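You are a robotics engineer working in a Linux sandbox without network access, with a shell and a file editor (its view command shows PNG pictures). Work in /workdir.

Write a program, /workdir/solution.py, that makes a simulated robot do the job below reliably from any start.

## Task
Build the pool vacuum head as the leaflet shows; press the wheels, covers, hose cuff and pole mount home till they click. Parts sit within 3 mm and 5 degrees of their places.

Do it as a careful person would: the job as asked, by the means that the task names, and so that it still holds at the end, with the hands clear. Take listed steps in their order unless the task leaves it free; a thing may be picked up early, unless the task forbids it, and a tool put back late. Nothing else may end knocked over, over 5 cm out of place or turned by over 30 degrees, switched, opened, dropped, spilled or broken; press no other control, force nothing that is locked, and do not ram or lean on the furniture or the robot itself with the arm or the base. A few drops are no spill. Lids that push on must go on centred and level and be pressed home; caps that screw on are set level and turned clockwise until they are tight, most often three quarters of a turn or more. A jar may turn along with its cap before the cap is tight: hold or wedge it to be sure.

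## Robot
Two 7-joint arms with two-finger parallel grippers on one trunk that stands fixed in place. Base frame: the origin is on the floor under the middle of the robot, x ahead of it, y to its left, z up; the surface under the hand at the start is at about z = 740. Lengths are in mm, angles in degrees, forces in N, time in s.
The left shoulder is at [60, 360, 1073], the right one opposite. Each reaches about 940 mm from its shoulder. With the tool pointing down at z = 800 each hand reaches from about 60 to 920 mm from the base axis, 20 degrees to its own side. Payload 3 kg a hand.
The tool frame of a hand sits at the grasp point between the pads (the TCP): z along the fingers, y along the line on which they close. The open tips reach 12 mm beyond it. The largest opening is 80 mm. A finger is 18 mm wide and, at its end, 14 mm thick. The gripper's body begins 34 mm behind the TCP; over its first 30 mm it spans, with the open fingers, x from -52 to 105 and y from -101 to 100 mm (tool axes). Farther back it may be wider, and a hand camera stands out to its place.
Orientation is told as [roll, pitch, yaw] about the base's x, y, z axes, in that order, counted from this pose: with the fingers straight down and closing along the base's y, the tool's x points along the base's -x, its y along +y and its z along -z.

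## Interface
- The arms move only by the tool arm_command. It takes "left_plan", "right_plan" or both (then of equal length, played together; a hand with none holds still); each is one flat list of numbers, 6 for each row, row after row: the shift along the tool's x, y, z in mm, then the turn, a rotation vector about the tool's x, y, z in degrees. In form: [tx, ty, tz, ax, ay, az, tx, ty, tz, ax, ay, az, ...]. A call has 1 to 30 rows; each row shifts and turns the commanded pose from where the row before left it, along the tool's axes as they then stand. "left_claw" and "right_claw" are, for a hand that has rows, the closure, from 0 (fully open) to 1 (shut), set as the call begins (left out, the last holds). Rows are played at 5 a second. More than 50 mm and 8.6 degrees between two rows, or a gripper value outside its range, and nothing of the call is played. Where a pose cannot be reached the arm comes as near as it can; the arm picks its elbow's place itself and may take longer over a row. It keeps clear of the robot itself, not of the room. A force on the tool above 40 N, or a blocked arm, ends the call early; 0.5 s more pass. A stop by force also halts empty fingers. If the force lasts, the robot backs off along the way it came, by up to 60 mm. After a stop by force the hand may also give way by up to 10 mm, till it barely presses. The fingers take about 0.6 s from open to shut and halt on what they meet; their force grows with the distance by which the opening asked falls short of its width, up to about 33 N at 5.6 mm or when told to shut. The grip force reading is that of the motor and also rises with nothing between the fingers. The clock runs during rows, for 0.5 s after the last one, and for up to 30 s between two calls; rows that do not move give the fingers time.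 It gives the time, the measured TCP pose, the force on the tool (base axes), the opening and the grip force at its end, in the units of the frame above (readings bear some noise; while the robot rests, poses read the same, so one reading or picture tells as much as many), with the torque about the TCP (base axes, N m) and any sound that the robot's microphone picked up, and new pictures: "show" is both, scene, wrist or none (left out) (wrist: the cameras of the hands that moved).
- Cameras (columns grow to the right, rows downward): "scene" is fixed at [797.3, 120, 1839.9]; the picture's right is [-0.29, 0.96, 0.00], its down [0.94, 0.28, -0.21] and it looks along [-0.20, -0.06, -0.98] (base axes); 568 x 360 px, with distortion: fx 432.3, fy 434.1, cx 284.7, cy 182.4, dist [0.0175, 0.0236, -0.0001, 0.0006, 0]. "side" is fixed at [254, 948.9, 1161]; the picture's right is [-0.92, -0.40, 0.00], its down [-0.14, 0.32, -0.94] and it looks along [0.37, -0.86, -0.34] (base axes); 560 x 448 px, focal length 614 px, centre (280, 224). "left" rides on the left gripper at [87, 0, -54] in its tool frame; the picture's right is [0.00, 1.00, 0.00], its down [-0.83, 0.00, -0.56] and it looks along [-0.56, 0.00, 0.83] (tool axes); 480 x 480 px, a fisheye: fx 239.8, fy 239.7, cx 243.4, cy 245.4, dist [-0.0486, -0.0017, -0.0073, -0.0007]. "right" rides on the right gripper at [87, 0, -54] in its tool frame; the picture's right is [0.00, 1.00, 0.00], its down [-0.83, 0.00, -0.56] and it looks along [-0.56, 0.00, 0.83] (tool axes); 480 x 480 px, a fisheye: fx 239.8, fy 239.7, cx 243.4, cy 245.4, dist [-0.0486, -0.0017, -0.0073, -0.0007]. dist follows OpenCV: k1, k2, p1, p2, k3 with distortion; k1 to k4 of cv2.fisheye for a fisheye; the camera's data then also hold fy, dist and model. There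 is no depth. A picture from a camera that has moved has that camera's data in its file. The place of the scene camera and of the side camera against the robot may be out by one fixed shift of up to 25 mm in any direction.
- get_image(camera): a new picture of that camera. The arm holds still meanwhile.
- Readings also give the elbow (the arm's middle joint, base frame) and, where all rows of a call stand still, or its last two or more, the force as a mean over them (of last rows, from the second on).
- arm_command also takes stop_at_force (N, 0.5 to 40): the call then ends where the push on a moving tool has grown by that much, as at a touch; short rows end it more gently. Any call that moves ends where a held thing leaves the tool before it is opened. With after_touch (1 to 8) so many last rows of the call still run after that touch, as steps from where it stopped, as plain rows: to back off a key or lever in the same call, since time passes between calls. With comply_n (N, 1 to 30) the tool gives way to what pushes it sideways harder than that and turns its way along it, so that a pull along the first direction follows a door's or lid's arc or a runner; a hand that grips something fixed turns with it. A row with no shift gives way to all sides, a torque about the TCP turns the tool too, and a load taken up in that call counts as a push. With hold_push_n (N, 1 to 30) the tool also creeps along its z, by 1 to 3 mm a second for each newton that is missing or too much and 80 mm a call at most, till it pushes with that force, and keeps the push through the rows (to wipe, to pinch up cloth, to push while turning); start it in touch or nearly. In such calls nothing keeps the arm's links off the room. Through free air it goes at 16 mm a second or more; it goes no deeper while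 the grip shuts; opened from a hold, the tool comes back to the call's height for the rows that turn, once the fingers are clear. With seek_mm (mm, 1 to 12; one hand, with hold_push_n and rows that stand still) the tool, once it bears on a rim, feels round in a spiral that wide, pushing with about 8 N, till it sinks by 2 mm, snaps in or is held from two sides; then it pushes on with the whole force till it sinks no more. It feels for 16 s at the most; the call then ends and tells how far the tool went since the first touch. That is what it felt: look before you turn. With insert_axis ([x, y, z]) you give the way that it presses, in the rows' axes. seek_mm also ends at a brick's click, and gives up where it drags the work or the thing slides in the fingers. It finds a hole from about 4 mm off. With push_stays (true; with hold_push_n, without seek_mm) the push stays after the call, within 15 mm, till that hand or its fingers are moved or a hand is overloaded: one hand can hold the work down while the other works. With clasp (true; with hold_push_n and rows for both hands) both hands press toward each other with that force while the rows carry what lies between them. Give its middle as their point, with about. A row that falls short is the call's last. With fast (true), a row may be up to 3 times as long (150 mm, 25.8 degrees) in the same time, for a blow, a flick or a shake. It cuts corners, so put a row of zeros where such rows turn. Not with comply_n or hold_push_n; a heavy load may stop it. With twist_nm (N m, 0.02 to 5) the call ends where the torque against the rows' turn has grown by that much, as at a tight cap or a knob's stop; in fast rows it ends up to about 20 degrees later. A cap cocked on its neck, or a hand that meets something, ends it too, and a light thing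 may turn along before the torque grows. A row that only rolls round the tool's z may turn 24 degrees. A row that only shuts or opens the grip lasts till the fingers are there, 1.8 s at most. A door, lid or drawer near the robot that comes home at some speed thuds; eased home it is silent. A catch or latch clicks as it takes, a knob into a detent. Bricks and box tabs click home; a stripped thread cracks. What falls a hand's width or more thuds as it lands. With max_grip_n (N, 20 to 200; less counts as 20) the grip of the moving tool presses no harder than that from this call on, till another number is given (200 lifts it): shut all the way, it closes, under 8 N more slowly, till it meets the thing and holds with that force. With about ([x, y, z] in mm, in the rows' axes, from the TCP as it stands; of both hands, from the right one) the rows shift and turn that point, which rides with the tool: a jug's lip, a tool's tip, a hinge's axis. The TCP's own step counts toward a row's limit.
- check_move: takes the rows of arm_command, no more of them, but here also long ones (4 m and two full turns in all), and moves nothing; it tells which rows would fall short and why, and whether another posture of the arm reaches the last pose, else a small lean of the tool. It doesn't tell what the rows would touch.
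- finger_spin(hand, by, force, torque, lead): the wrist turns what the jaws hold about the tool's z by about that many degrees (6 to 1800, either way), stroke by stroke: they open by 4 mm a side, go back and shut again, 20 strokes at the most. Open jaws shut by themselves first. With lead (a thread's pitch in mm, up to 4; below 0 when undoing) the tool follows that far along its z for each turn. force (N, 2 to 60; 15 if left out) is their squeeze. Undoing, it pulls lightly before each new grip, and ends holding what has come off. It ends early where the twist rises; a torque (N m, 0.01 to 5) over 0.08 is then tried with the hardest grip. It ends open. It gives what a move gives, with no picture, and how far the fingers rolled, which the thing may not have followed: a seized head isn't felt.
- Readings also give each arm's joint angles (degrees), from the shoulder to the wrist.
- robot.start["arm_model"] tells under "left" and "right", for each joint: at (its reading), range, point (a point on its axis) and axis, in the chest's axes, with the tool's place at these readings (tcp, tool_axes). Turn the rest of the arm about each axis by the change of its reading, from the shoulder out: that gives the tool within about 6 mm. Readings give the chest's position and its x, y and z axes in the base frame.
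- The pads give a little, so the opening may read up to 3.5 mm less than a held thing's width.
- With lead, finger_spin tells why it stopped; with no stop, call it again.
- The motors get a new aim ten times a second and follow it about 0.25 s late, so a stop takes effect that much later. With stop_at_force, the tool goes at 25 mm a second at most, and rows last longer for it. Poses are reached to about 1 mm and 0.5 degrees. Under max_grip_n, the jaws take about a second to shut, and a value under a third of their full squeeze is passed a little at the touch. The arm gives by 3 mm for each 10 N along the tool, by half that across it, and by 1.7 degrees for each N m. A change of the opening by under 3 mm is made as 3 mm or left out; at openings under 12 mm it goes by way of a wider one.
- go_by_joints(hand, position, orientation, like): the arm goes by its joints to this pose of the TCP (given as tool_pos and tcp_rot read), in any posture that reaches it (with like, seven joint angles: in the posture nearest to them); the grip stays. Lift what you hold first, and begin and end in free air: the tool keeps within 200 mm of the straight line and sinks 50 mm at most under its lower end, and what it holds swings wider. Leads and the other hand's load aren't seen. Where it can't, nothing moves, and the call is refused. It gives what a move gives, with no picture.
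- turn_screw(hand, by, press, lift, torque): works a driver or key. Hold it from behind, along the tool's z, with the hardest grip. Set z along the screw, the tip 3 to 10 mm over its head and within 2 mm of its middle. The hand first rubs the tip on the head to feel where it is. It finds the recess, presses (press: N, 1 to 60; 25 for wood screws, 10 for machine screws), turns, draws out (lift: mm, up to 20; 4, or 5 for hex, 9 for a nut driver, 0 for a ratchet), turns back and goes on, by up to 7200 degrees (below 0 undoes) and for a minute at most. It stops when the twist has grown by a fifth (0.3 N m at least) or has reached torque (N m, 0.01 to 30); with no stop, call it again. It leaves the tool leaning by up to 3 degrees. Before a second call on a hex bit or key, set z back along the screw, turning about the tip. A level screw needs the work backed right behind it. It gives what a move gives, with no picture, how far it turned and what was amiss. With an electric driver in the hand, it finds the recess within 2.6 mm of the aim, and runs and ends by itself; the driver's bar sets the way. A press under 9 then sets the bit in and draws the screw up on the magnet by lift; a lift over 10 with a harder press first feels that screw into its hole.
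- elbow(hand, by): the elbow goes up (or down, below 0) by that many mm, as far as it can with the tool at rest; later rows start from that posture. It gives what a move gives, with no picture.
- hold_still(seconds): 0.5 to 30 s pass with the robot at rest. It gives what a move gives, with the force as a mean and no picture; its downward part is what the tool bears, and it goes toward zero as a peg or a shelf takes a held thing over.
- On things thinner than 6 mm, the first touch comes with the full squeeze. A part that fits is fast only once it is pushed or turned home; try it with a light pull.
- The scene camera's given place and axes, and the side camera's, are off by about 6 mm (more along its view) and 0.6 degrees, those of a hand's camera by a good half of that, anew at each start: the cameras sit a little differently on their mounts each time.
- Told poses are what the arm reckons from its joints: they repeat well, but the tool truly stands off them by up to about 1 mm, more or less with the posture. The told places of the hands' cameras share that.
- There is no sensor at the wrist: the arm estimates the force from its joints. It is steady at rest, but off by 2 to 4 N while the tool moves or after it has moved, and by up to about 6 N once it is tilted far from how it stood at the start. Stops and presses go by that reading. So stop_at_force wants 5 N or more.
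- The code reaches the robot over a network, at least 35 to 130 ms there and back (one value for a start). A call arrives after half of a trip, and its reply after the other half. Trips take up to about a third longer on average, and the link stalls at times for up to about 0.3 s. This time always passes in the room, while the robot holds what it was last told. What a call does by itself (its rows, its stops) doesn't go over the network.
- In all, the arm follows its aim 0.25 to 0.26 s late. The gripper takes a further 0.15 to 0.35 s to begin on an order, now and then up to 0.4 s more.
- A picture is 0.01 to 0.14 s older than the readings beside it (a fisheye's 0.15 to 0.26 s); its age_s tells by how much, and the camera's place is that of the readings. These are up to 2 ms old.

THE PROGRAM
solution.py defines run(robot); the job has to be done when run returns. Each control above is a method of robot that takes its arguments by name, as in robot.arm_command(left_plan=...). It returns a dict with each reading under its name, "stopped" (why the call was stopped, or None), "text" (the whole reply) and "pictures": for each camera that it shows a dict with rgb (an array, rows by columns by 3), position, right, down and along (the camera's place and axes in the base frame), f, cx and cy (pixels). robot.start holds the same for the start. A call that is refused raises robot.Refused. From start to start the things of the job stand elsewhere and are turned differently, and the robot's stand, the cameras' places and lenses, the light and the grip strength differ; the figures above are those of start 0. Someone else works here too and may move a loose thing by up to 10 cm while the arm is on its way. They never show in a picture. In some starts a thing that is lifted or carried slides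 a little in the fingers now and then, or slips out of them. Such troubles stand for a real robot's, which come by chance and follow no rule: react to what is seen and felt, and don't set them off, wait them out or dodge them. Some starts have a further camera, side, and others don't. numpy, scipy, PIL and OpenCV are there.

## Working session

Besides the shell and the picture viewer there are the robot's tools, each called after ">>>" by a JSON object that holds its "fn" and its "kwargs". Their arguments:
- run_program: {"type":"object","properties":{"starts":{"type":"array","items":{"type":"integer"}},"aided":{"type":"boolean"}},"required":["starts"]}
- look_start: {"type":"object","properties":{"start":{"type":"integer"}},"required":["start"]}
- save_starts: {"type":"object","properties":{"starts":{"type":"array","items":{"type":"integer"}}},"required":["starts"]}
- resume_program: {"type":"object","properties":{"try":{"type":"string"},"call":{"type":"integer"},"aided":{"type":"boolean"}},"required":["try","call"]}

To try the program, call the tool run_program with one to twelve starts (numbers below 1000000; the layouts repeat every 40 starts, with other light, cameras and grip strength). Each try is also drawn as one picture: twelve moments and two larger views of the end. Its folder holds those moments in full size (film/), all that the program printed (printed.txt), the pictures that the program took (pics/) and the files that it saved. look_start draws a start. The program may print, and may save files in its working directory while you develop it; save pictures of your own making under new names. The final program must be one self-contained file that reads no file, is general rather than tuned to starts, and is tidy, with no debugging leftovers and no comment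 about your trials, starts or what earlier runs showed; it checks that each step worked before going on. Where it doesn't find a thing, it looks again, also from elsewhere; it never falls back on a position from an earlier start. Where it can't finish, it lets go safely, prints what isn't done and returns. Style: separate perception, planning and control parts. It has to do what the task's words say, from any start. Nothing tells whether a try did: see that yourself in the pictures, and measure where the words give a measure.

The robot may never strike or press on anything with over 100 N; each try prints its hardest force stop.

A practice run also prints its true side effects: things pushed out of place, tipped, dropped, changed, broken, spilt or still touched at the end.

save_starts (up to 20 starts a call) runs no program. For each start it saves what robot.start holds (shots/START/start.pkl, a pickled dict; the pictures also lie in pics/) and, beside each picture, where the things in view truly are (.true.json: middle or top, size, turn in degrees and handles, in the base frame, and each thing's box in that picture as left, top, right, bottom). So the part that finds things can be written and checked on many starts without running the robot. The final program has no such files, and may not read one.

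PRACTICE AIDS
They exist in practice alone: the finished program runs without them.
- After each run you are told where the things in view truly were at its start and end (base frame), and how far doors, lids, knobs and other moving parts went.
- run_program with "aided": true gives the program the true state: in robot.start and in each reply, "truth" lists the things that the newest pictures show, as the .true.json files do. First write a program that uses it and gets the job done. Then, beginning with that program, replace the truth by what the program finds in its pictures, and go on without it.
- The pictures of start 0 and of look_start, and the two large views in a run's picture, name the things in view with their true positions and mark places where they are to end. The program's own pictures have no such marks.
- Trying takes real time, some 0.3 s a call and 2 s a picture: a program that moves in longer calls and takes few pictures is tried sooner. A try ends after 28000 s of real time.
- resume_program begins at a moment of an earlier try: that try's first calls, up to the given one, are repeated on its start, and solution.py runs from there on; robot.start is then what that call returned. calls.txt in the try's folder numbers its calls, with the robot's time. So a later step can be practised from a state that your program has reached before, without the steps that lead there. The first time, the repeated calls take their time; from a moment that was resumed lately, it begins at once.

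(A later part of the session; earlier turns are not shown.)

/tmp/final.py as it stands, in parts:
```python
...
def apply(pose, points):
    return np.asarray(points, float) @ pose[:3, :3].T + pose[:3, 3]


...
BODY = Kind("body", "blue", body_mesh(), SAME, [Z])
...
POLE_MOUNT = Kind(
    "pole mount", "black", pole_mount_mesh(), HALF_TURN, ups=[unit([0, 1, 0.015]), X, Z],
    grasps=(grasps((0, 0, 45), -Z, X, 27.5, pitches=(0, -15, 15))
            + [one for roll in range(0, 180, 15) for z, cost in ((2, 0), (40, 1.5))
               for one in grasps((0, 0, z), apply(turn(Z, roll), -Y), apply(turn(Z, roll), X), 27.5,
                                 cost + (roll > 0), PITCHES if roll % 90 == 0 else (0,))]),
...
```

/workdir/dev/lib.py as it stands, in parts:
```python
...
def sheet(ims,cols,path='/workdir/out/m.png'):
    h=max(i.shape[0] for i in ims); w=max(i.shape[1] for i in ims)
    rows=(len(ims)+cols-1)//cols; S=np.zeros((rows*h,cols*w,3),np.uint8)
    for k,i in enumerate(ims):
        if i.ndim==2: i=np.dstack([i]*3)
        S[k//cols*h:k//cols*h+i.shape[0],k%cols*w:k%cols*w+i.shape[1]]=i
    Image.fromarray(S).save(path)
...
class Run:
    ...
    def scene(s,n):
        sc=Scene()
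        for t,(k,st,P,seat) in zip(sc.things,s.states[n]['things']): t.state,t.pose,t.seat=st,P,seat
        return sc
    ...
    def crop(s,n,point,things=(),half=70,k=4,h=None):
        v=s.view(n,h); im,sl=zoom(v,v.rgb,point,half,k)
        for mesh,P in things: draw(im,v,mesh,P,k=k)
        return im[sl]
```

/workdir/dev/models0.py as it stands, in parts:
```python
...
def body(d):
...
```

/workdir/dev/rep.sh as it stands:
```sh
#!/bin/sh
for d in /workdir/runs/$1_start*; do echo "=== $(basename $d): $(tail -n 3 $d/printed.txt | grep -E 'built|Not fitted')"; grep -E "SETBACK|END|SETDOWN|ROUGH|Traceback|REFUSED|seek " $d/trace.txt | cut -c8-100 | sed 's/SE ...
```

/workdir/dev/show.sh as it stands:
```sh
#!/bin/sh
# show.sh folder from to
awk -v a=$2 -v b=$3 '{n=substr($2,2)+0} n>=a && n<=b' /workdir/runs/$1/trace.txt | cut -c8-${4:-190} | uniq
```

>>> {"fn": "run_program", "kwargs": {"starts": [48,53,55,58,61,63], "aided": true}}

```text
start 48: the program ran to its end; ended at 947 s after 397 calls; force stops 0; side effects: none; picture: runs/015_start48/film.png
truly, at the start (base frame, mm): vacuum head body middle [610.0, 0.0, 755.0], turned -90.0 degrees; ballast weight middle [597.0, -505.0, 748.0], turned 131.0 degrees; ballast weight middle [406.0, -130.0, 748.0], turned -34.0 degrees; ballast weight middle [571.0, -316.0, 748.0], turned 96.0 degrees; ballast weight middle [565.0, -440.0, 748.0], turned 81.0 degrees; wheel middle [409.0, 68.0, 754.0], turned 86.0 degrees; wheel middle [450.0, 240.0, 754.0], turned -76.0 degrees; wheel middle [529.0, 371.0, 754.0], turned -177.0 degrees; wheel middle [423.0, -36.0, 754.0], turned 171.0 degrees; weight cover middle [710.0, -343.0, 750.0], turned -81.0 degrees; weight cover middle [769.0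, -210.0, 750.0], turned -174.0 degrees; hose cuff middle [822.0, 274.0, 761.0], turned -116.0 degrees; pole mount middle [778.0, 142.0, 754.0], turned 33.0 degrees; wheel holder middle [590.0, 255.0, 758.0], turned -90.0 degrees
truly, at the end (base frame, mm): vacuum head body middle [603.0, -2.0, 755.0], turned -90.0 degrees; ballast weight middle [570.0, -70.0, 761.0], turned -90.0 degrees; ballast weight middle [637.0, 67.0, 761.0], turned -90.0 degrees; ballast weight middle [638.0, -69.0, 761.0], turned 90.0 degrees; ballast weight middle [569.0, 67.0, 761.0], turned 90.0 degrees; wheel middle [557.0, -124.0, 763.0], turned -90.0 degrees; wheel middle [557.0, 120.0, 763.0], turned 90.0 degrees; wheel middle [649.0, -124.0, 763.0], turned -89.0 degrees; wheel middle [649.0, 120.0, 763.0], turned 90.0 degrees; weight cover middle [603.0, -70.0, 763.0], turned 90.0 degrees; weight cover middle [603.0, 66.0, 763.0], turned -90.0 degrees; hose cuff middle [577.0, -2.0, 783.0], turned -91.0 degrees; pole mount middle [647.0, -2.0, 803.0], turned -90.0 degrees
The vacuum head is built.

start 53: the program ran to its end; ended at 1194 s after 512 calls; force stops 0; side effects: none; picture: runs/015_start53/film.png
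truly, at the start (base frame, mm): vacuum head body middle [476.0, 97.0, 755.0], turned 91.0 degrees; ballast weight middle [710.0, 117.0, 748.0], turned -132.0 degrees; ballast weight middle [681.0, -7.0, 748.0], turned -149.0 degrees; ballast weight middle [809.0, 130.0, 748.0], turned 94.0 degrees; ballast weight middle [615.0, -32.0, 748.0], turned 3.0 degrees; wheel middle [687.0, 210.0, 754.0], turned 60.0 degrees; wheel middle [503.0, 366.0, 754.0], turned 129.0 degrees; wheel middle [572.0, 492.0, 754.0], turned 63.0 degrees; wheel middle [905.0, 456.0, 754.0], turned 173.0 degrees; weight cover middle [825.0, -207.0, 750.0], turned -41.0 degrees; weight cover middle [600.0, -330.0, 750.0], turned -79.0 degrees; hose cuff middle [774.0, -45.0, 761.0], turned 134.0 degrees; pole mount middle [713.0, 484.0, 754.0], turned 9.0 degrees; wheel holder middle [640.0, 355.0, 758.0], turned -90.0 degrees
truly, at the end (base frame, mm): vacuum head body middle [476.0, 98.0, 755.0], turned 91.0 degrees; ballast weight middle [445.0, 30.0, 761.0], turned -89.0 degrees; ballast weight middle [509.0, 166.0, 761.0], turned 91.0 degrees; ballast weight middle [511.0, 31.0, 761.0], turned 91.0 degrees; ballast weight middle [441.0, 166.0, 761.0], turned 91.0 degrees; wheel middle [433.0, -25.0, 763.0], turned 91.0 degrees; wheel middle [525.0, -23.0, 763.0], turned -88.0 degrees; wheel middle [520.0, 221.0, 763.0], turned -89.0 degrees; wheel middle [428.0, 219.0, 763.0], turned 92.0 degrees; weight cover middle [475.0, 166.0, 763.0], turned -89.0 degrees; weight cover middle [478.0, 30.0, 763.0], turned 91.0 degrees; hose cuff middle [502.0, 99.0, 783.0], turned -119.0 degrees; pole mount middle [456.0, 97.0, 799.0], turned 89.0 degrees
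Not fitted: 1 x pole mount.

start 55: the program ran to its end; ended at 863 s after 381 calls; force stops 0; side effects: none; picture: runs/015_start55/film.png
truly, at the start (base frame, mm): vacuum head body middle [510.0, 74.0, 755.0], turned 144.0 degrees; ballast weight middle [683.0, -170.0, 748.0], turned -86.0 degrees; ballast weight middle [718.0, -262.0, 748.0], turned -83.0 degrees; ballast weight middle [428.0, -134.0, 748.0], turned 160.0 degrees; ballast weight middle [617.0, -217.0, 748.0], turned 109.0 degrees; wheel middle [692.0, 292.0, 754.0], turned 51.0 degrees; wheel middle [771.0, 270.0, 754.0], turned -163.0 degrees; wheel middle [577.0, 471.0, 754.0], turned -156.0 degrees; wheel middle [748.0, 51.0, 754.0], turned -56.0 degrees; weight cover middle [594.0, -280.0, 750.0], turned -85.0 degrees; weight cover middle [414.0, -279.0, 750.0], turned -149.0 degrees; hose cuff middle [726.0, 162.0, 761.0], turned 94.0 degrees; pole mount middle [816.0, 464.0, 754.0], turned 11.0 degrees; wheel holder middle [590.0, 305.0, 758.0], turned -90.0 degrees; leaflet middle [941.0, 50.0, 873.0], turned -83.0 degrees
truly, at the end (base frame, mm): vacuum head body middle [514.0, 78.0, 755.0], turned 145.0 degrees; ballast weight middle [439.0, 90.0, 761.0], turned 145.0 degrees; ballast weight middle [551.0, 11.0, 761.0], turned -35.0 degrees; ballast weight middle [478.0, 145.0, 761.0], turned -36.0 degrees; ballast weight middle [589.0, 66.0, 761.0], turned 145.0 degrees; wheel middle [587.0, -30.0, 763.0], turned 145.0 degrees; wheel middle [641.0, 45.0, 763.0], turned 145.0 degrees; wheel middle [388.0, 111.0, 763.0], turned 144.0 degrees; wheel middle [441.0, 186.0, 763.0], turned 145.0 degrees; weight cover middle [570.0, 39.0, 763.0], turned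 -35.0 degrees; weight cover middle [459.0, 117.0, 763.0], turned -35.0 degrees; hose cuff middle [529.0, 99.0, 783.0], turned -168.0 degrees; pole mount middle [489.0, 42.0, 803.0], turned 145.0 degrees; wheel holder middle [590.0, 305.0, 758.0], turned -90.0 degrees
The vacuum head is built.

start 58: the program ran to its end; ended at 887 s after 397 calls; force stops 0; side effects: none; picture: runs/015_start58/film.png
truly, at the start (base frame, mm): vacuum head body middle [584.0, -6.0, 755.0], turned -179.0 degrees; ballast weight middle [593.0, -556.0, 748.0], turned 160.0 degrees; ballast weight middle [679.0, -453.0, 748.0], turned 1.0 degrees; ballast weight middle [679.0, -287.0, 748.0], turned 59.0 degrees; ballast weight middle [514.0, -427.0, 748.0], turned 98.0 degrees; wheel middle [711.0, 156.0, 754.0], turned 39.0 degrees; wheel middle [709.0, 296.0, 754.0], turned -52.0 degrees; wheel middle [400.0, 161.0, 754.0], turned -114.0 degrees; wheel middle [820.0, 256.0, 754.0], turned 28.0 degrees; weight cover middle [462.0, -145.0, 750.0], turned 79.0 degrees; weight cover middle [647.0, -372.0, 750.0], turned 104.0 degrees; hose cuff middle [636.0, -166.0, 761.0], turned 49.0 degrees; pole mount middle [854.0, 139.0, 754.0], turned -142.0 degrees; wheel holder middle [590.0, 155.0, 758.0], turned -90.0 degrees; leaflet middle [930.0, -122.0, 873.0], turned -91.0 degrees
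truly, at the end (base frame, mm): vacuum head body middle [586.0, -1.0, 755.0], turned -180.0 degrees; ballast weight middle [518.0, 32.0, 761.0], turned 180.0 degrees; ballast weight middle [653.0, 32.0, 761.0], turned -179.0 degrees; ballast weight middle [654.0, -35.0, 761.0], turned 180.0 degrees; ballast weight middle [518.0, -35.0, 761.0], turned 180.0 degrees; wheel middle [707.0, 45.0, 763.0], turned 180.0 degrees; wheel middle [708.0, -47.0, 763.0], turned 180.0 degrees; wheel middle [463.0, 45.0, 763.0], turned -180.0 degrees; wheel middle [464.0, -47.0, 763.0], turned -180.0 degrees; weight cover middle [518.0, -1.0, 763.0], turned -180.0 degrees; weight cover middle [654.0, -1.0, 763.0], turned -180.0 degrees; hose cuff middle [585.0, 25.0, 783.0], turned -1.0 degrees; pole mount middle [586.0, -45.0, 803.0], turned -180.0 degrees
The vacuum head is built.

start 61: the program ran to its end; ended at 882 s after 386 calls; force stops 0; side effects: none; picture: runs/015_start61/film.png
truly, at the start (base frame, mm): vacuum head body middle [676.0, 15.0, 755.0], turned 89.0 degrees; ballast weight middle [798.0, -318.0, 748.0], turned 86.0 degrees; ballast weight middle [807.0, -237.0, 748.0], turned -91.0 degrees; ballast weight middle [657.0, -273.0, 748.0], turned -156.0 degrees; ballast weight middle [656.0, -472.0, 748.0], turned -69.0 degrees; wheel middle [502.0, 69.0, 754.0], turned 46.0 degrees; wheel middle [814.0, 49.0, 754.0], turned -123.0 degrees; wheel middle [493.0, 268.0, 754.0], turned -114.0 degrees; wheel middle [793.0, 262.0, 754.0], turned 157.0 degrees; weight cover middle [474.0, -75.0, 750.0], turned -17.0 degrees; weight cover middle [645.0, -374.0, 750.0], turned -111.0 degrees; hose cuff middle [819.0, 120.0, 761.0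], turned 179.0 degrees; pole mount middle [619.0, 383.0, 754.0], turned 16.0 degrees; wheel holder middle [640.0, 255.0, 758.0], turned -90.0 degrees; leaflet middle [968.0, -105.0, 873.0], turned -91.0 degrees
truly, at the end (base frame, mm): vacuum head body middle [673.0, 22.0, 755.0], turned 90.0 degrees; ballast weight middle [706.0, -47.0, 761.0], turned 90.0 degrees; ballast weight middle [640.0, 90.0, 761.0], turned -90.0 degrees; ballast weight middle [639.0, -46.0, 761.0], turned 90.0 degrees; ballast weight middle [707.0, 90.0, 761.0], turned 90.0 degrees; wheel middle [720.0, 144.0, 763.0], turned -90.0 degrees; wheel middle [628.0, 145.0, 763.0], turned 90.0 degrees; wheel middle [626.0, -99.0, 763.0], turned -90.0 degrees; wheel middle [718.0, -100.0, 763.0], turned 89.0 degrees; weight cover middle [673.0, 90.0, 763.0], turned 90.0 degrees; weight cover middle [672.0, -46.0, 763.0], turned -90.0 degrees; hose cuff middle [699.0, 22.0, 783.0], turned 62.0 degrees; pole mount middle [629.0, 23.0, 803.0], turned -90.0 degrees
The vacuum head is built.

start 63: the program ran to its end; ended at 1361 s after 563 calls; force stops 0; side effects: none; picture: runs/015_start63/film.png
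truly, at the start (base frame, mm): vacuum head body middle [644.0, 123.0, 755.0], turned -91.0 degrees; ballast weight middle [512.0, 141.0, 748.0], turned -39.0 degrees; ballast weight middle [490.0, 6.0, 748.0], turned 140.0 degrees; ballast weight middle [505.0, -118.0, 748.0], turned 97.0 degrees; ballast weight middle [714.0, -92.0, 748.0], turned 152.0 degrees; wheel middle [640.0, 346.0, 764.0], turned 90.0 degrees; wheel middle [781.0, 287.0, 754.0], turned 123.0 degrees; wheel middle [869.0, 395.0, 754.0], turned 21.0 degrees; wheel middle [612.0, 482.0, 754.0], turned -103.0 degrees; weight cover middle [486.0, -210.0, 750.0], turned -75.0 degrees; weight cover middle [804.0, -283.0, 750.0], turned -2.0 degrees; hose cuff middle [436.0, 358.0, 761.0], turned -63.0 degrees; pole mount middle [784.0, 402.0, 754.0], turned -1.0 degrees; wheel holder middle [640.0, 355.0, 758.0], turned -90.0 degrees; leaflet middle [959.0, 125.0, 873.0], turned -91.0 degrees
truly, at the end (base frame, mm): vacuum head body middle [673.0, 129.0, 755.0], turned -89.0 degrees; ballast weight middle [641.0, 61.0, 761.0], turned 91.0 degrees; ballast weight middle [706.0, 198.0, 761.0], turned 91.0 degrees; ballast weight middle [639.0, 196.0, 761.0], turned -89.0 degrees; ballast weight middle [708.0, 62.0, 761.0], turned 91.0 degrees; wheel middle [625.0, 250.0, 763.0], turned 92.0 degrees; wheel middle [721.0, 8.0, 763.0], turned 91.0 degrees; wheel middle [629.0, 6.0, 763.0], turned 91.0 degrees; wheel middle [717.0, 252.0, 763.0], turned -89.0 degrees; weight cover middle [672.0, 197.0, 763.0], turned -89.0 degrees; weight cover middle [675.0, 61.0, 763.0], turned -89.0 degrees; hose cuff middle [647.0, 128.0, 783.0], turned -29.0 degrees; pole mount middle [717.0, 129.0, 803.0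], turned -89.0 degrees
The vacuum head is built.
```

```bash
cd /workdir/dev; ./rep.sh 015
```

```text
=== 015_start48: The vacuum head is built.
#309 seek None x3; #392 seek stopped in row 3 (right hand): it sank and bears again, or is held from two side; #397 END cpu 107
=== 015_start53: Not fitted: 1 x pole mount.
#182 the weight slipped; #368 the pole mount slipped x2; #414 the pole mount is no longer; #427 the left hand was held up on its way; #434 the pole mount is no longer x2; #450 the left arm found no free way x3; #453 the pole mount is no longer; #487 the right arm found no free way x2; #491 the pole mount is no longer; #497 the right arm found no free way x13; #503 the pole mount is no longer; #512 the right arm found no free way; #512 END cpu 213
=== 015_start55: The vacuum head is built.
#368 seek None x2; #376 seek stopped in row 3 (right hand): it sank and bears again, or is held from two side; #381 END cpu 107
=== 015_start58: The vacuum head is built.
#344 SETDOWN left; #367 REFUSED go_by_joints it found no way there; nothing moved; #391 seek stopped in row 3 (right hand): it sank and bears again, or is held from two side; #396 END cpu 121
=== 015_start61: The vacuum head is built.
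#191 the weight is no longer; #215 seek stopped in row 3 (right hand): it sank and bears again, or is held from two side; #257 seek None; #386 END cpu 109
=== 015_start63: The vacuum head is built.
#86 the wheel has slid in the fingers; #212 the weight slipped; #241 the weight is no longer; #271 the weight slipped x2; #317 the weight is no longer; #506 seek None x2; #514 seek stopped in row 3 (right hand): it sank and bears again, or is held from two side; #519 the pole mount would not go in; #520 SETDOWN right; #550 seek None x2; #558 seek stopped in row 3 (left hand): it sank and bears again, or is held from two sides; #563 END cpu 150
```

```bash
cd /workdir/dev; ./show.sh 015_start53 355 500 165 | grep -v "follow body . True" | grep -v PICK | head -70
```

```text
#355    glide left STOP {'pace': 1.0, 'touch': 6} to goal -0.3 0.3 -5.0 part in body -0.2 -26.3 43.8
#356    text arm_command ['heard: snap']
#356    glide left STOP {'pace': 1.0, 'touch': 22} to goal 0.5 0.2 -22.5 part in body -0.4 -25.9 42.3
#359    missing hose cuff seated False 1.00 0.71
#362    follow pole mount 1 True q0.75 713.6 483.7 754.4 d 0.1 -0.1 0.3 0.3deg  err 1 -0 0 tilt 89
#362    follow pole mount 1 True q0.75 713.6 483.7 754.4 d -0.0 -0.0 -0.0 0.0deg  err 1 -0 0 tilt 89
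#364    follow pole mount 1 True q0.79 713.6 483.7 754.2 d 0.0 -0.0 -0.1 0.3deg  err 1 -0 0 tilt 89
#364    follow pole mount 2 True q0.76 713.6 483.7 754.3 d -0.0 -0.0 0.0 0.1deg  err 1 -0 0 tilt 89
#367    closed left 713.7 481.5 753.1  w 28 lean 1 gap 26.4 off -0.1 0.0 1.2 -0.2 0.2 -0.0
#368    text arm_command ['stopped in row 3 (left hand): the held thing left the tool; the commanded pose is now the measured one']
#368 SETBACK the pole mount slipped out of the fingers
#368 LOOKFOR pole mount
#372    find pole mount 1 thorough ['pole mount 713 477 754 up -0.0 1.0 0.0 q0.75 err 1 1 -0 tilt 89']
#375    follow pole mount 1 True q0.77 712.2 476.4 754.3 d -0.3 -0.2 0.3 0.1deg  err 0 0 0 tilt 89
#375    follow pole mount 1 True q0.77 712.2 476.4 754.3 d -0.0 0.0 0.0 0.0deg  err 0 0 0 tilt 89
#377    follow pole mount 1 True q0.78 712.6 476.2 754.3 d 0.4 -0.1 -0.0 0.3deg  err 1 0 0 tilt 89
#377    follow pole mount 2 True q0.75 712.5 476.3 754.3 d -0.1 0.1 0.0 0.1deg  err 0 0 0 tilt 89
#380    closed left 713.5 473.8 754.7  w 28 lean 1 gap 26.4 off -0.7 -0.0 -0.3 -0.0 -0.1 0.0
#381 HANDOVER left cost 7.9
#386    hold True -3.6 -0.3 0.6 -0.6 0.2 -0.1  sup 0.60 0.60
#391    closed right 619.8 -133.4 861.8  w 28 lean 45 gap 26.8 off -0.8 -0.0 -0.4 0.0 -0.0 0.4
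#393 INSERT right seat 0 cost 0.7 lean 0
#397    hold True 0.2 -0.3 0.5 -0.3 0.1 1.0  sup 0.55 0.55
#399    hold True 0.4 -0.2 0.6 -0.3 0.2 0.8  sup 0.50 0.44
#401    glide right STOP {'pace': 1.0, 'touch': 6} to goal -0.5 0.2 -12.4 part in body -0.0 43.2 72.4
#403    hold True 0.3 -0.2 0.2 -0.3 0.1 1.3 SLID sup 0.52 0.46
#404    text arm_command ['stopped in row 6 (right hand): the held thing left the tool; the commanded pose is now the measured one']
#404 SETBACK the pole mount slipped out of the fingers
#405 LOOKFOR pole mount
#410    find pole mount 1 thorough ['pole mount 211 205 759 up 0.2 1.0 0.0 q0.35 err -247 107 -42 tilt 37']
#414    follow pole mount 1 False q0.03 211.4 205.1 759.0 d 0.0 0.0 0.0 0.0deg  err -247 107 -42 tilt 37
#414    find pole mount 1  []
#414 SETBACK the pole mount is no longer where it was
#415 LOOKFOR pole mount
#420    find pole mount 1 thorough ['pole mount 462 94 790 up -0.2 0.9 0.5 q0.35 err 4 -4 -11 tilt 37']
#423    follow pole mount 1 True q0.35 463.1 96.4 790.7 d 1.4 2.7 0.8 4.4deg  err 5 -2 -10 tilt 37
#423    follow pole mount 1 True q0.35 462.8 96.4 791.2 d -0.3 -0.0 0.6 1.1deg  err 5 -2 -10 tilt 37
#425    follow pole mount 1 True q0.38 462.4 96.1 789.4 d -0.3 -0.3 -1.8 3.0deg  err 4 -2 -12 tilt 37
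#425    follow pole mount 2 True q0.35 462.8 96.0 789.2 d 0.3 -0.1 -0.2 0.5deg  err 5 -2 -12 tilt 37
#426    glide left STOP {'pace': 3, 'touch': 7} to goal 0.8 -1.3 -5.5 
#427    glide left STOP {'pace': 3, 'touch': 7} to goal 1.5 -1.3 -2.2 
#427 SETBACK the left hand was held up on its way
#432    follow pole mount 1 True q0.31 459.5 93.0 789.2 d -3.2 -3.0 -0.0 4.8deg  err 4 -4 -10 tilt 40
#432    follow pole mount 1 True q0.33 459.0 93.1 789.6 d -0.6 0.1 0.4 3.2deg  err 3 -4 -9 tilt 40
#434    follow pole mount 1 False q0.28 459.0 93.1 789.6 d 0.0 0.0 0.0 0.0deg  err 3 -4 -9 tilt 40
#434    find pole mount 1  []
#434 SETBACK the pole mount is no longer where it was
#435 LOOKFOR pole mount
#440    find pole mount 1 thorough ['pole mount 277 -115 810 up 0.0 1.0 0.3 q0.40 err -179 -212 11 tilt 40']
#443    follow pole mount 1 False q0.00 276.7 -114.8 810.2 d 0.0 0.0 0.0 0.0deg  err -179 -212 11 tilt 40
#443    find pole mount 1  []
#443 SETBACK the pole mount is no longer where it was
#444 LOOKFOR pole mount
#449    find pole mount 1 thorough ['pole mount 231 -316 799 up 0.8 0.6 -0.0 q0.33 err -225 -413 0 tilt 40']
#450 SETBACK the left arm found no free way
#450 SETBACK the left arm found no free way
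#450 SETBACK the left arm found no free way
#453    follow pole mount 1 False q0.18 231.4 -316.1 799.1 d 0.0 0.0 0.0 0.0deg  err -225 -413 0 tilt 40
#453    find pole mount 1  []
#453 SETBACK the pole mount is no longer where it was
#454 LOOKFOR pole mount
#459    find pole mount 1 thorough []
#461    find pole mount 1 thorough []
#487    find pole mount 1  ['pole mount 167 440 754 up -0.0 1.0 0.0 q0.33 err -289 343 -45 tilt 40']
#487 SETBACK the right arm found no free way
#487 SETBACK the right arm found no free way
#491    follow pole mount 1 False q0.03 167.1 440.1 753.9 d 0.0 0.0 0.0 0.0deg  err -289 343 -45 tilt 40
#491    find pole mount 1  []
#491 SETBACK the pole mount is no longer where it was
#492 LOOKFOR pole mount
```

```bash
cd /workdir/dev; for a in "48 298 322" "48 378 396" "55 358 380" "63 488 520"; do set -- $a; echo "== $1"; ./show.sh 015_start$1 $2 $3 150 | grep -E "INSERT|glide|seek|text|hold|follow body" | sed "s/{'pace': 1.0, 'touch':/{/; s/part in body/@/; s/text arm_command//" | cut -c1-118; done
```

```text
== 48
#299 INSERT right seat 0 cost 0.7 lean 0
#301    hold True 0.2 -0.1 0.9 0.0 -0.1 0.0  sup 0.84 0.84
#301    follow body 1 True q0.80 610.7 -0.2 740.5 d 0.7 0.2 0.3 0.6deg 
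#303    hold True 0.2 -0.5 0.6 0.0 -0.1 -0.1  sup 0.82 0.82
#303    follow body 1 True q0.81 609.9 -0.6 740.3 d -0.8 -0.4 -0.2 0.5deg 
#305    glide right STOP { 6} to goal -0.6 -0.7 -9.0 @ -68.7 0.6 29.2
#307    hold True 0.5 -0.2 0.8 -0.0 0.1 -0.0 SLID sup 0.82 0.82
#307    follow body 1 True q0.82 609.8 -0.4 740.6 d -0.1 0.2 0.3 0.1deg 
#308    glide right STOP { 6} to goal 0.0 0.2 -8.2 @ -67.8 -0.0 28.4
#309     ['the right tool went since the first touch: [-0.6, 0.4, 0.0]']
#309    seek None @ -68.7 -0.3 23.9
#310     ['heard: snap']
#310    glide right STOP { 22} to goal 0.5 0.5 -21.8 @ -68.2 -0.8 23.0
#313    follow body 1 True q0.78 609.7 -1.4 740.2 d -0.1 -0.9 -0.4 0.4deg 
== 48
#378    hold True 0.9 -0.2 0.2 0.0 0.1 0.4  sup 0.57 0.58
#378    follow body 1 True q0.69 609.8 -0.6 740.1 d 0.3 0.2 0.1 0.1deg 
#380    glide right STOP { 6} to goal -0.7 -0.2 -12.8 @ -0.1 45.0 72.8
#382    hold True 2.0 -0.2 -0.1 0.0 -0.3 0.0 SLID sup 0.56 0.52
#382    follow body 1 True q0.64 609.5 -0.4 740.1 d -0.3 0.2 0.1 0.0deg 
#383    glide right STOP { 6} to goal -0.5 0.2 -11.9 @ 0.3 44.3 71.9
#384     ['the right tool went since the first touch: [2.7, 0.8, -1.8]']
#384    seek None @ -1.8 47.5 70.2
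#386    hold True -1.9 -0.1 1.4 -0.0 3.7 0.7 SLID sup 0.48 0.49
#386    follow body 1 True q0.67 607.3 -2.5 740.2 d -2.3 -2.1 0.1 0.2deg 
#387    glide right STOP { 6} to goal 0.3 0.2 -12.5 @ 0.2 43.7 72.5
#388     ['the right tool went since the first touch: [1.3, 1.6, -1.7]']
#388    seek None @ -1.4 45.8 70.6
#390    hold True 0.9 -0.5 -1.1 0.1 10.5 2.8 SLID sup 0.32 0.43 0.44 0.37 0.40 0.40 0.29 0.60 0.39 0.37 0.37 0.24 0.44
#390    follow body 1 True q0.67 601.3 -2.3 740.1 d -6.0 0.3 -0.1 0.1deg 
#391    glide right STOP { 6} to goal -0.2 0.7 -12.2 @ 1.1 44.1 72.2
#392     ['the right tool went since the first touch: [1.3, -0.5, -7.5]', 'stopped in row 3 (right hand): it sank and 
#392    seek stopped in row 3 (right hand): it sank and bears again, or is held from two sides; the commanded pose is 
#393     ['heard: snap']
#393    glide right STOP { 22} to goal -1.1 -1.2 -22.3 @ 0.2 47.4 63.3
#396    follow body 1 True q0.66 602.8 -2.5 740.0 d 1.5 -0.2 -0.0 0.1deg 
== 55
#360    hold True 0.8 -0.2 -0.0 -0.4 -0.2 0.2  sup 0.55 0.55
#360    follow body 1 True q0.71 512.6 75.5 740.3 d 0.1 0.0 -0.1 0.1deg 
#362    hold True 0.7 -0.1 0.1 -0.4 -0.2 0.5  sup 0.51 0.45
#362    follow body 1 True q0.65 512.7 75.5 740.3 d 0.1 -0.0 0.0 0.1deg 
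#364    glide right STOP { 6} to goal -0.8 -0.5 -13.0 @ -0.5 43.2 73.0
#366    hold True 1.2 -0.1 -0.5 -0.2 -2.4 1.2 SLID sup 0.47 0.47
#366    follow body 1 True q0.63 512.7 75.5 740.2 d 0.0 0.1 -0.0 0.1deg 
#367    glide right STOP { 6} to goal 0.7 -0.3 -11.9 @ 0.6 44.0 71.9
#368     ['the right tool went since the first touch: [0.6, -0.5, -1.9]']
#368    seek None @ -0.6 43.9 70.0
#370    hold True 0.6 -0.4 0.8 -0.2 -0.4 1.5 SLID sup 0.42 0.43 0.34 0.43 0.39 0.43 0.25 0.43 0.34 0.39 0.38 0.20 0.28
#370    follow body 1 True q0.60 514.3 76.5 740.1 d 1.6 1.0 -0.1 0.3deg 
#371    glide right STOP { 6} to goal -0.0 0.0 -10.8 @ 0.0 44.2 70.8
#372     ['the right tool went since the first touch: [1.7, -1.7, -0.5]']
#372    seek None @ -2.5 43.7 70.6
#374    hold True -0.6 -0.1 1.4 0.2 4.6 0.5 SLID sup 0.44 0.45 0.37 0.39 0.40 0.45 0.28 0.55 0.34 0.42 0.43 0.20 0.28
#374    follow body 1 True q0.59 516.9 77.2 740.4 d 2.5 0.8 0.3 0.6deg 
#375    glide right STOP { 6} to goal -0.2 -1.1 -12.6 @ 0.5 42.8 72.6
#376     ['the right tool went since the first touch: [-2.8, 0.2, -7.6]', 'stopped in row 3 (right hand): it sank and 
#376    seek stopped in row 3 (right hand): it sank and bears again, or is held from two sides; the commanded pose is 
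#377     ['heard: snap']
#377    glide right STOP { 22} to goal 0.2 0.0 -22.8 @ 2.8 44.3 63.8
#380    follow body 1 True q0.60 514.4 78.1 740.0 d -2.5 0.8 -0.5 0.2deg 
== 63
#492 INSERT right seat 0 cost 1.2 lean 15
#498    hold True -0.8 0.2 0.6 0.5 -0.1 0.6  sup 0.65 0.65
#498    follow body 1 True q0.80 647.9 125.0 740.3 d -0.2 -0.2 -0.0 0.1deg 
#500    hold True -0.8 -0.1 0.6 0.5 0.1 0.5  sup 0.58 0.43
#500    follow body 1 True q0.79 648.1 125.0 740.5 d 0.2 -0.0 0.2 0.1deg 
#502    glide right STOP { 6} to goal 0.1 0.6 -12.6 @ 0.7 43.7 72.6
#504    hold True -0.5 0.1 0.4 0.1 -0.6 -0.0 SLID sup 0.57 0.59
#504    follow body 1 True q0.65 647.8 125.1 740.5 d -0.4 0.1 0.1 0.1deg 
#505    glide right STOP { 6} to goal -0.0 0.1 -12.4 @ -0.2 43.8 72.4
#506     ['the right tool went since the first touch: [-0.2, 1.3, -2.4]']
#506    seek None @ -1.5 44.0 70.1
#508    hold True -0.8 -0.2 1.9 0.6 2.9 2.8 SLID sup 0.58 0.57
#508    follow body 1 True q0.67 651.0 125.8 740.5 d 3.3 0.7 -0.0 0.7deg 
#509    glide right STOP { 6} to goal -0.6 0.6 -12.2 @ 0.7 44.5 72.2
#510     ['the right tool went since the first touch: [-2.8, 3.2, -1.4]']
#510    seek None @ -1.5 41.8 70.9
#512    hold True 0.2 0.0 0.9 0.2 3.7 2.4 SLID sup 0.55 0.44
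#512    follow body 1 True q0.66 655.5 124.3 740.5 d 4.5 -1.5 0.0 1.0deg 
#513    glide right STOP { 6} to goal 0.9 -1.7 -12.6 @ -1.5 42.9 72.6
#514     ['the right tool went since the first touch: [-4.2, -2.6, -5.9]', 'stopped in row 3 (right hand): it sank and
#514    seek stopped in row 3 (right hand): it sank and bears again, or is held from two sides; the commanded pose is 
#515    glide right STOP { 22} to goal -1.1 -0.2 -24.2 @ 0.1 40.6 65.2
#516    glide right STOP { 31} to goal -1.2 -0.1 -24.8 @ 0.5 40.5 65.8
#517    glide right STOP { 35} to goal -3.6 -0.7 -23.8 @ -0.2 43.2 64.8
#519    hold True 0.4 0.2 -0.3 -0.3 2.8 4.2  sup 0.54 0.55
#519    follow body 1 True q0.56 662.6 122.0 740.3 d 7.0 -2.2 -0.2 1.5deg 
```

```bash
cd /workdir/dev; cat > t.py <<'E'
from lib import *
ims=[]
for f,ns in (('015_start48',(378,382)),('015_start55',(362,366)),('015_start63',(500,504))):
    R=Run(f)
    for n in ns:
        sc=R.scene(n); p=sc.things[-1]; pt=apply(sc.body.pose,[0,44,24])
        ims.append((R.crop(n,pt,[],half=42,k=4),R.crop(n,pt,[(POLE_MOUNT.mesh,p.pose),(BODY.mesh,sc.body.pose)],half=42,k=4)))
g=lambda im:(255*(im/255.)**0.6).astype(np.uint8)
sheet([g(a) for a,b in ims]+[g(b) for a,b in ims],6)
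E
python t.py; for s in 53 58 61; do grep -A30 "closed" ../runs/015_start$s/trace.txt | tail -22 | grep -E "glide|seek" | cut -c8-130 | head -3; done
```

```text
#426    glide left STOP {'pace': 3, 'touch': 7} to goal 0.8 -1.3 -5.5 
#387    glide right STOP {'pace': 1.0, 'touch': 6} to goal 0.2 0.3 -13.0 part in body 0.6 44.5 73.0
#390    glide right STOP {'pace': 1.0, 'touch': 6} to goal -0.3 0.1 -12.2 part in body -0.5 44.2 72.2
#391    seek stopped in row 3 (right hand): it sank and bears again, or is held from two sides; the commanded pose is now t
#381    glide right STOP {'pace': 1.0, 'touch': 6} to goal -0.3 0.1 -5.0 part in body 0.0 43.6 65.0
#382    glide right STOP {'pace': 1.0, 'touch': 22} to goal -1.0 -0.7 -22.6 part in body 0.7 42.4 63.6
```

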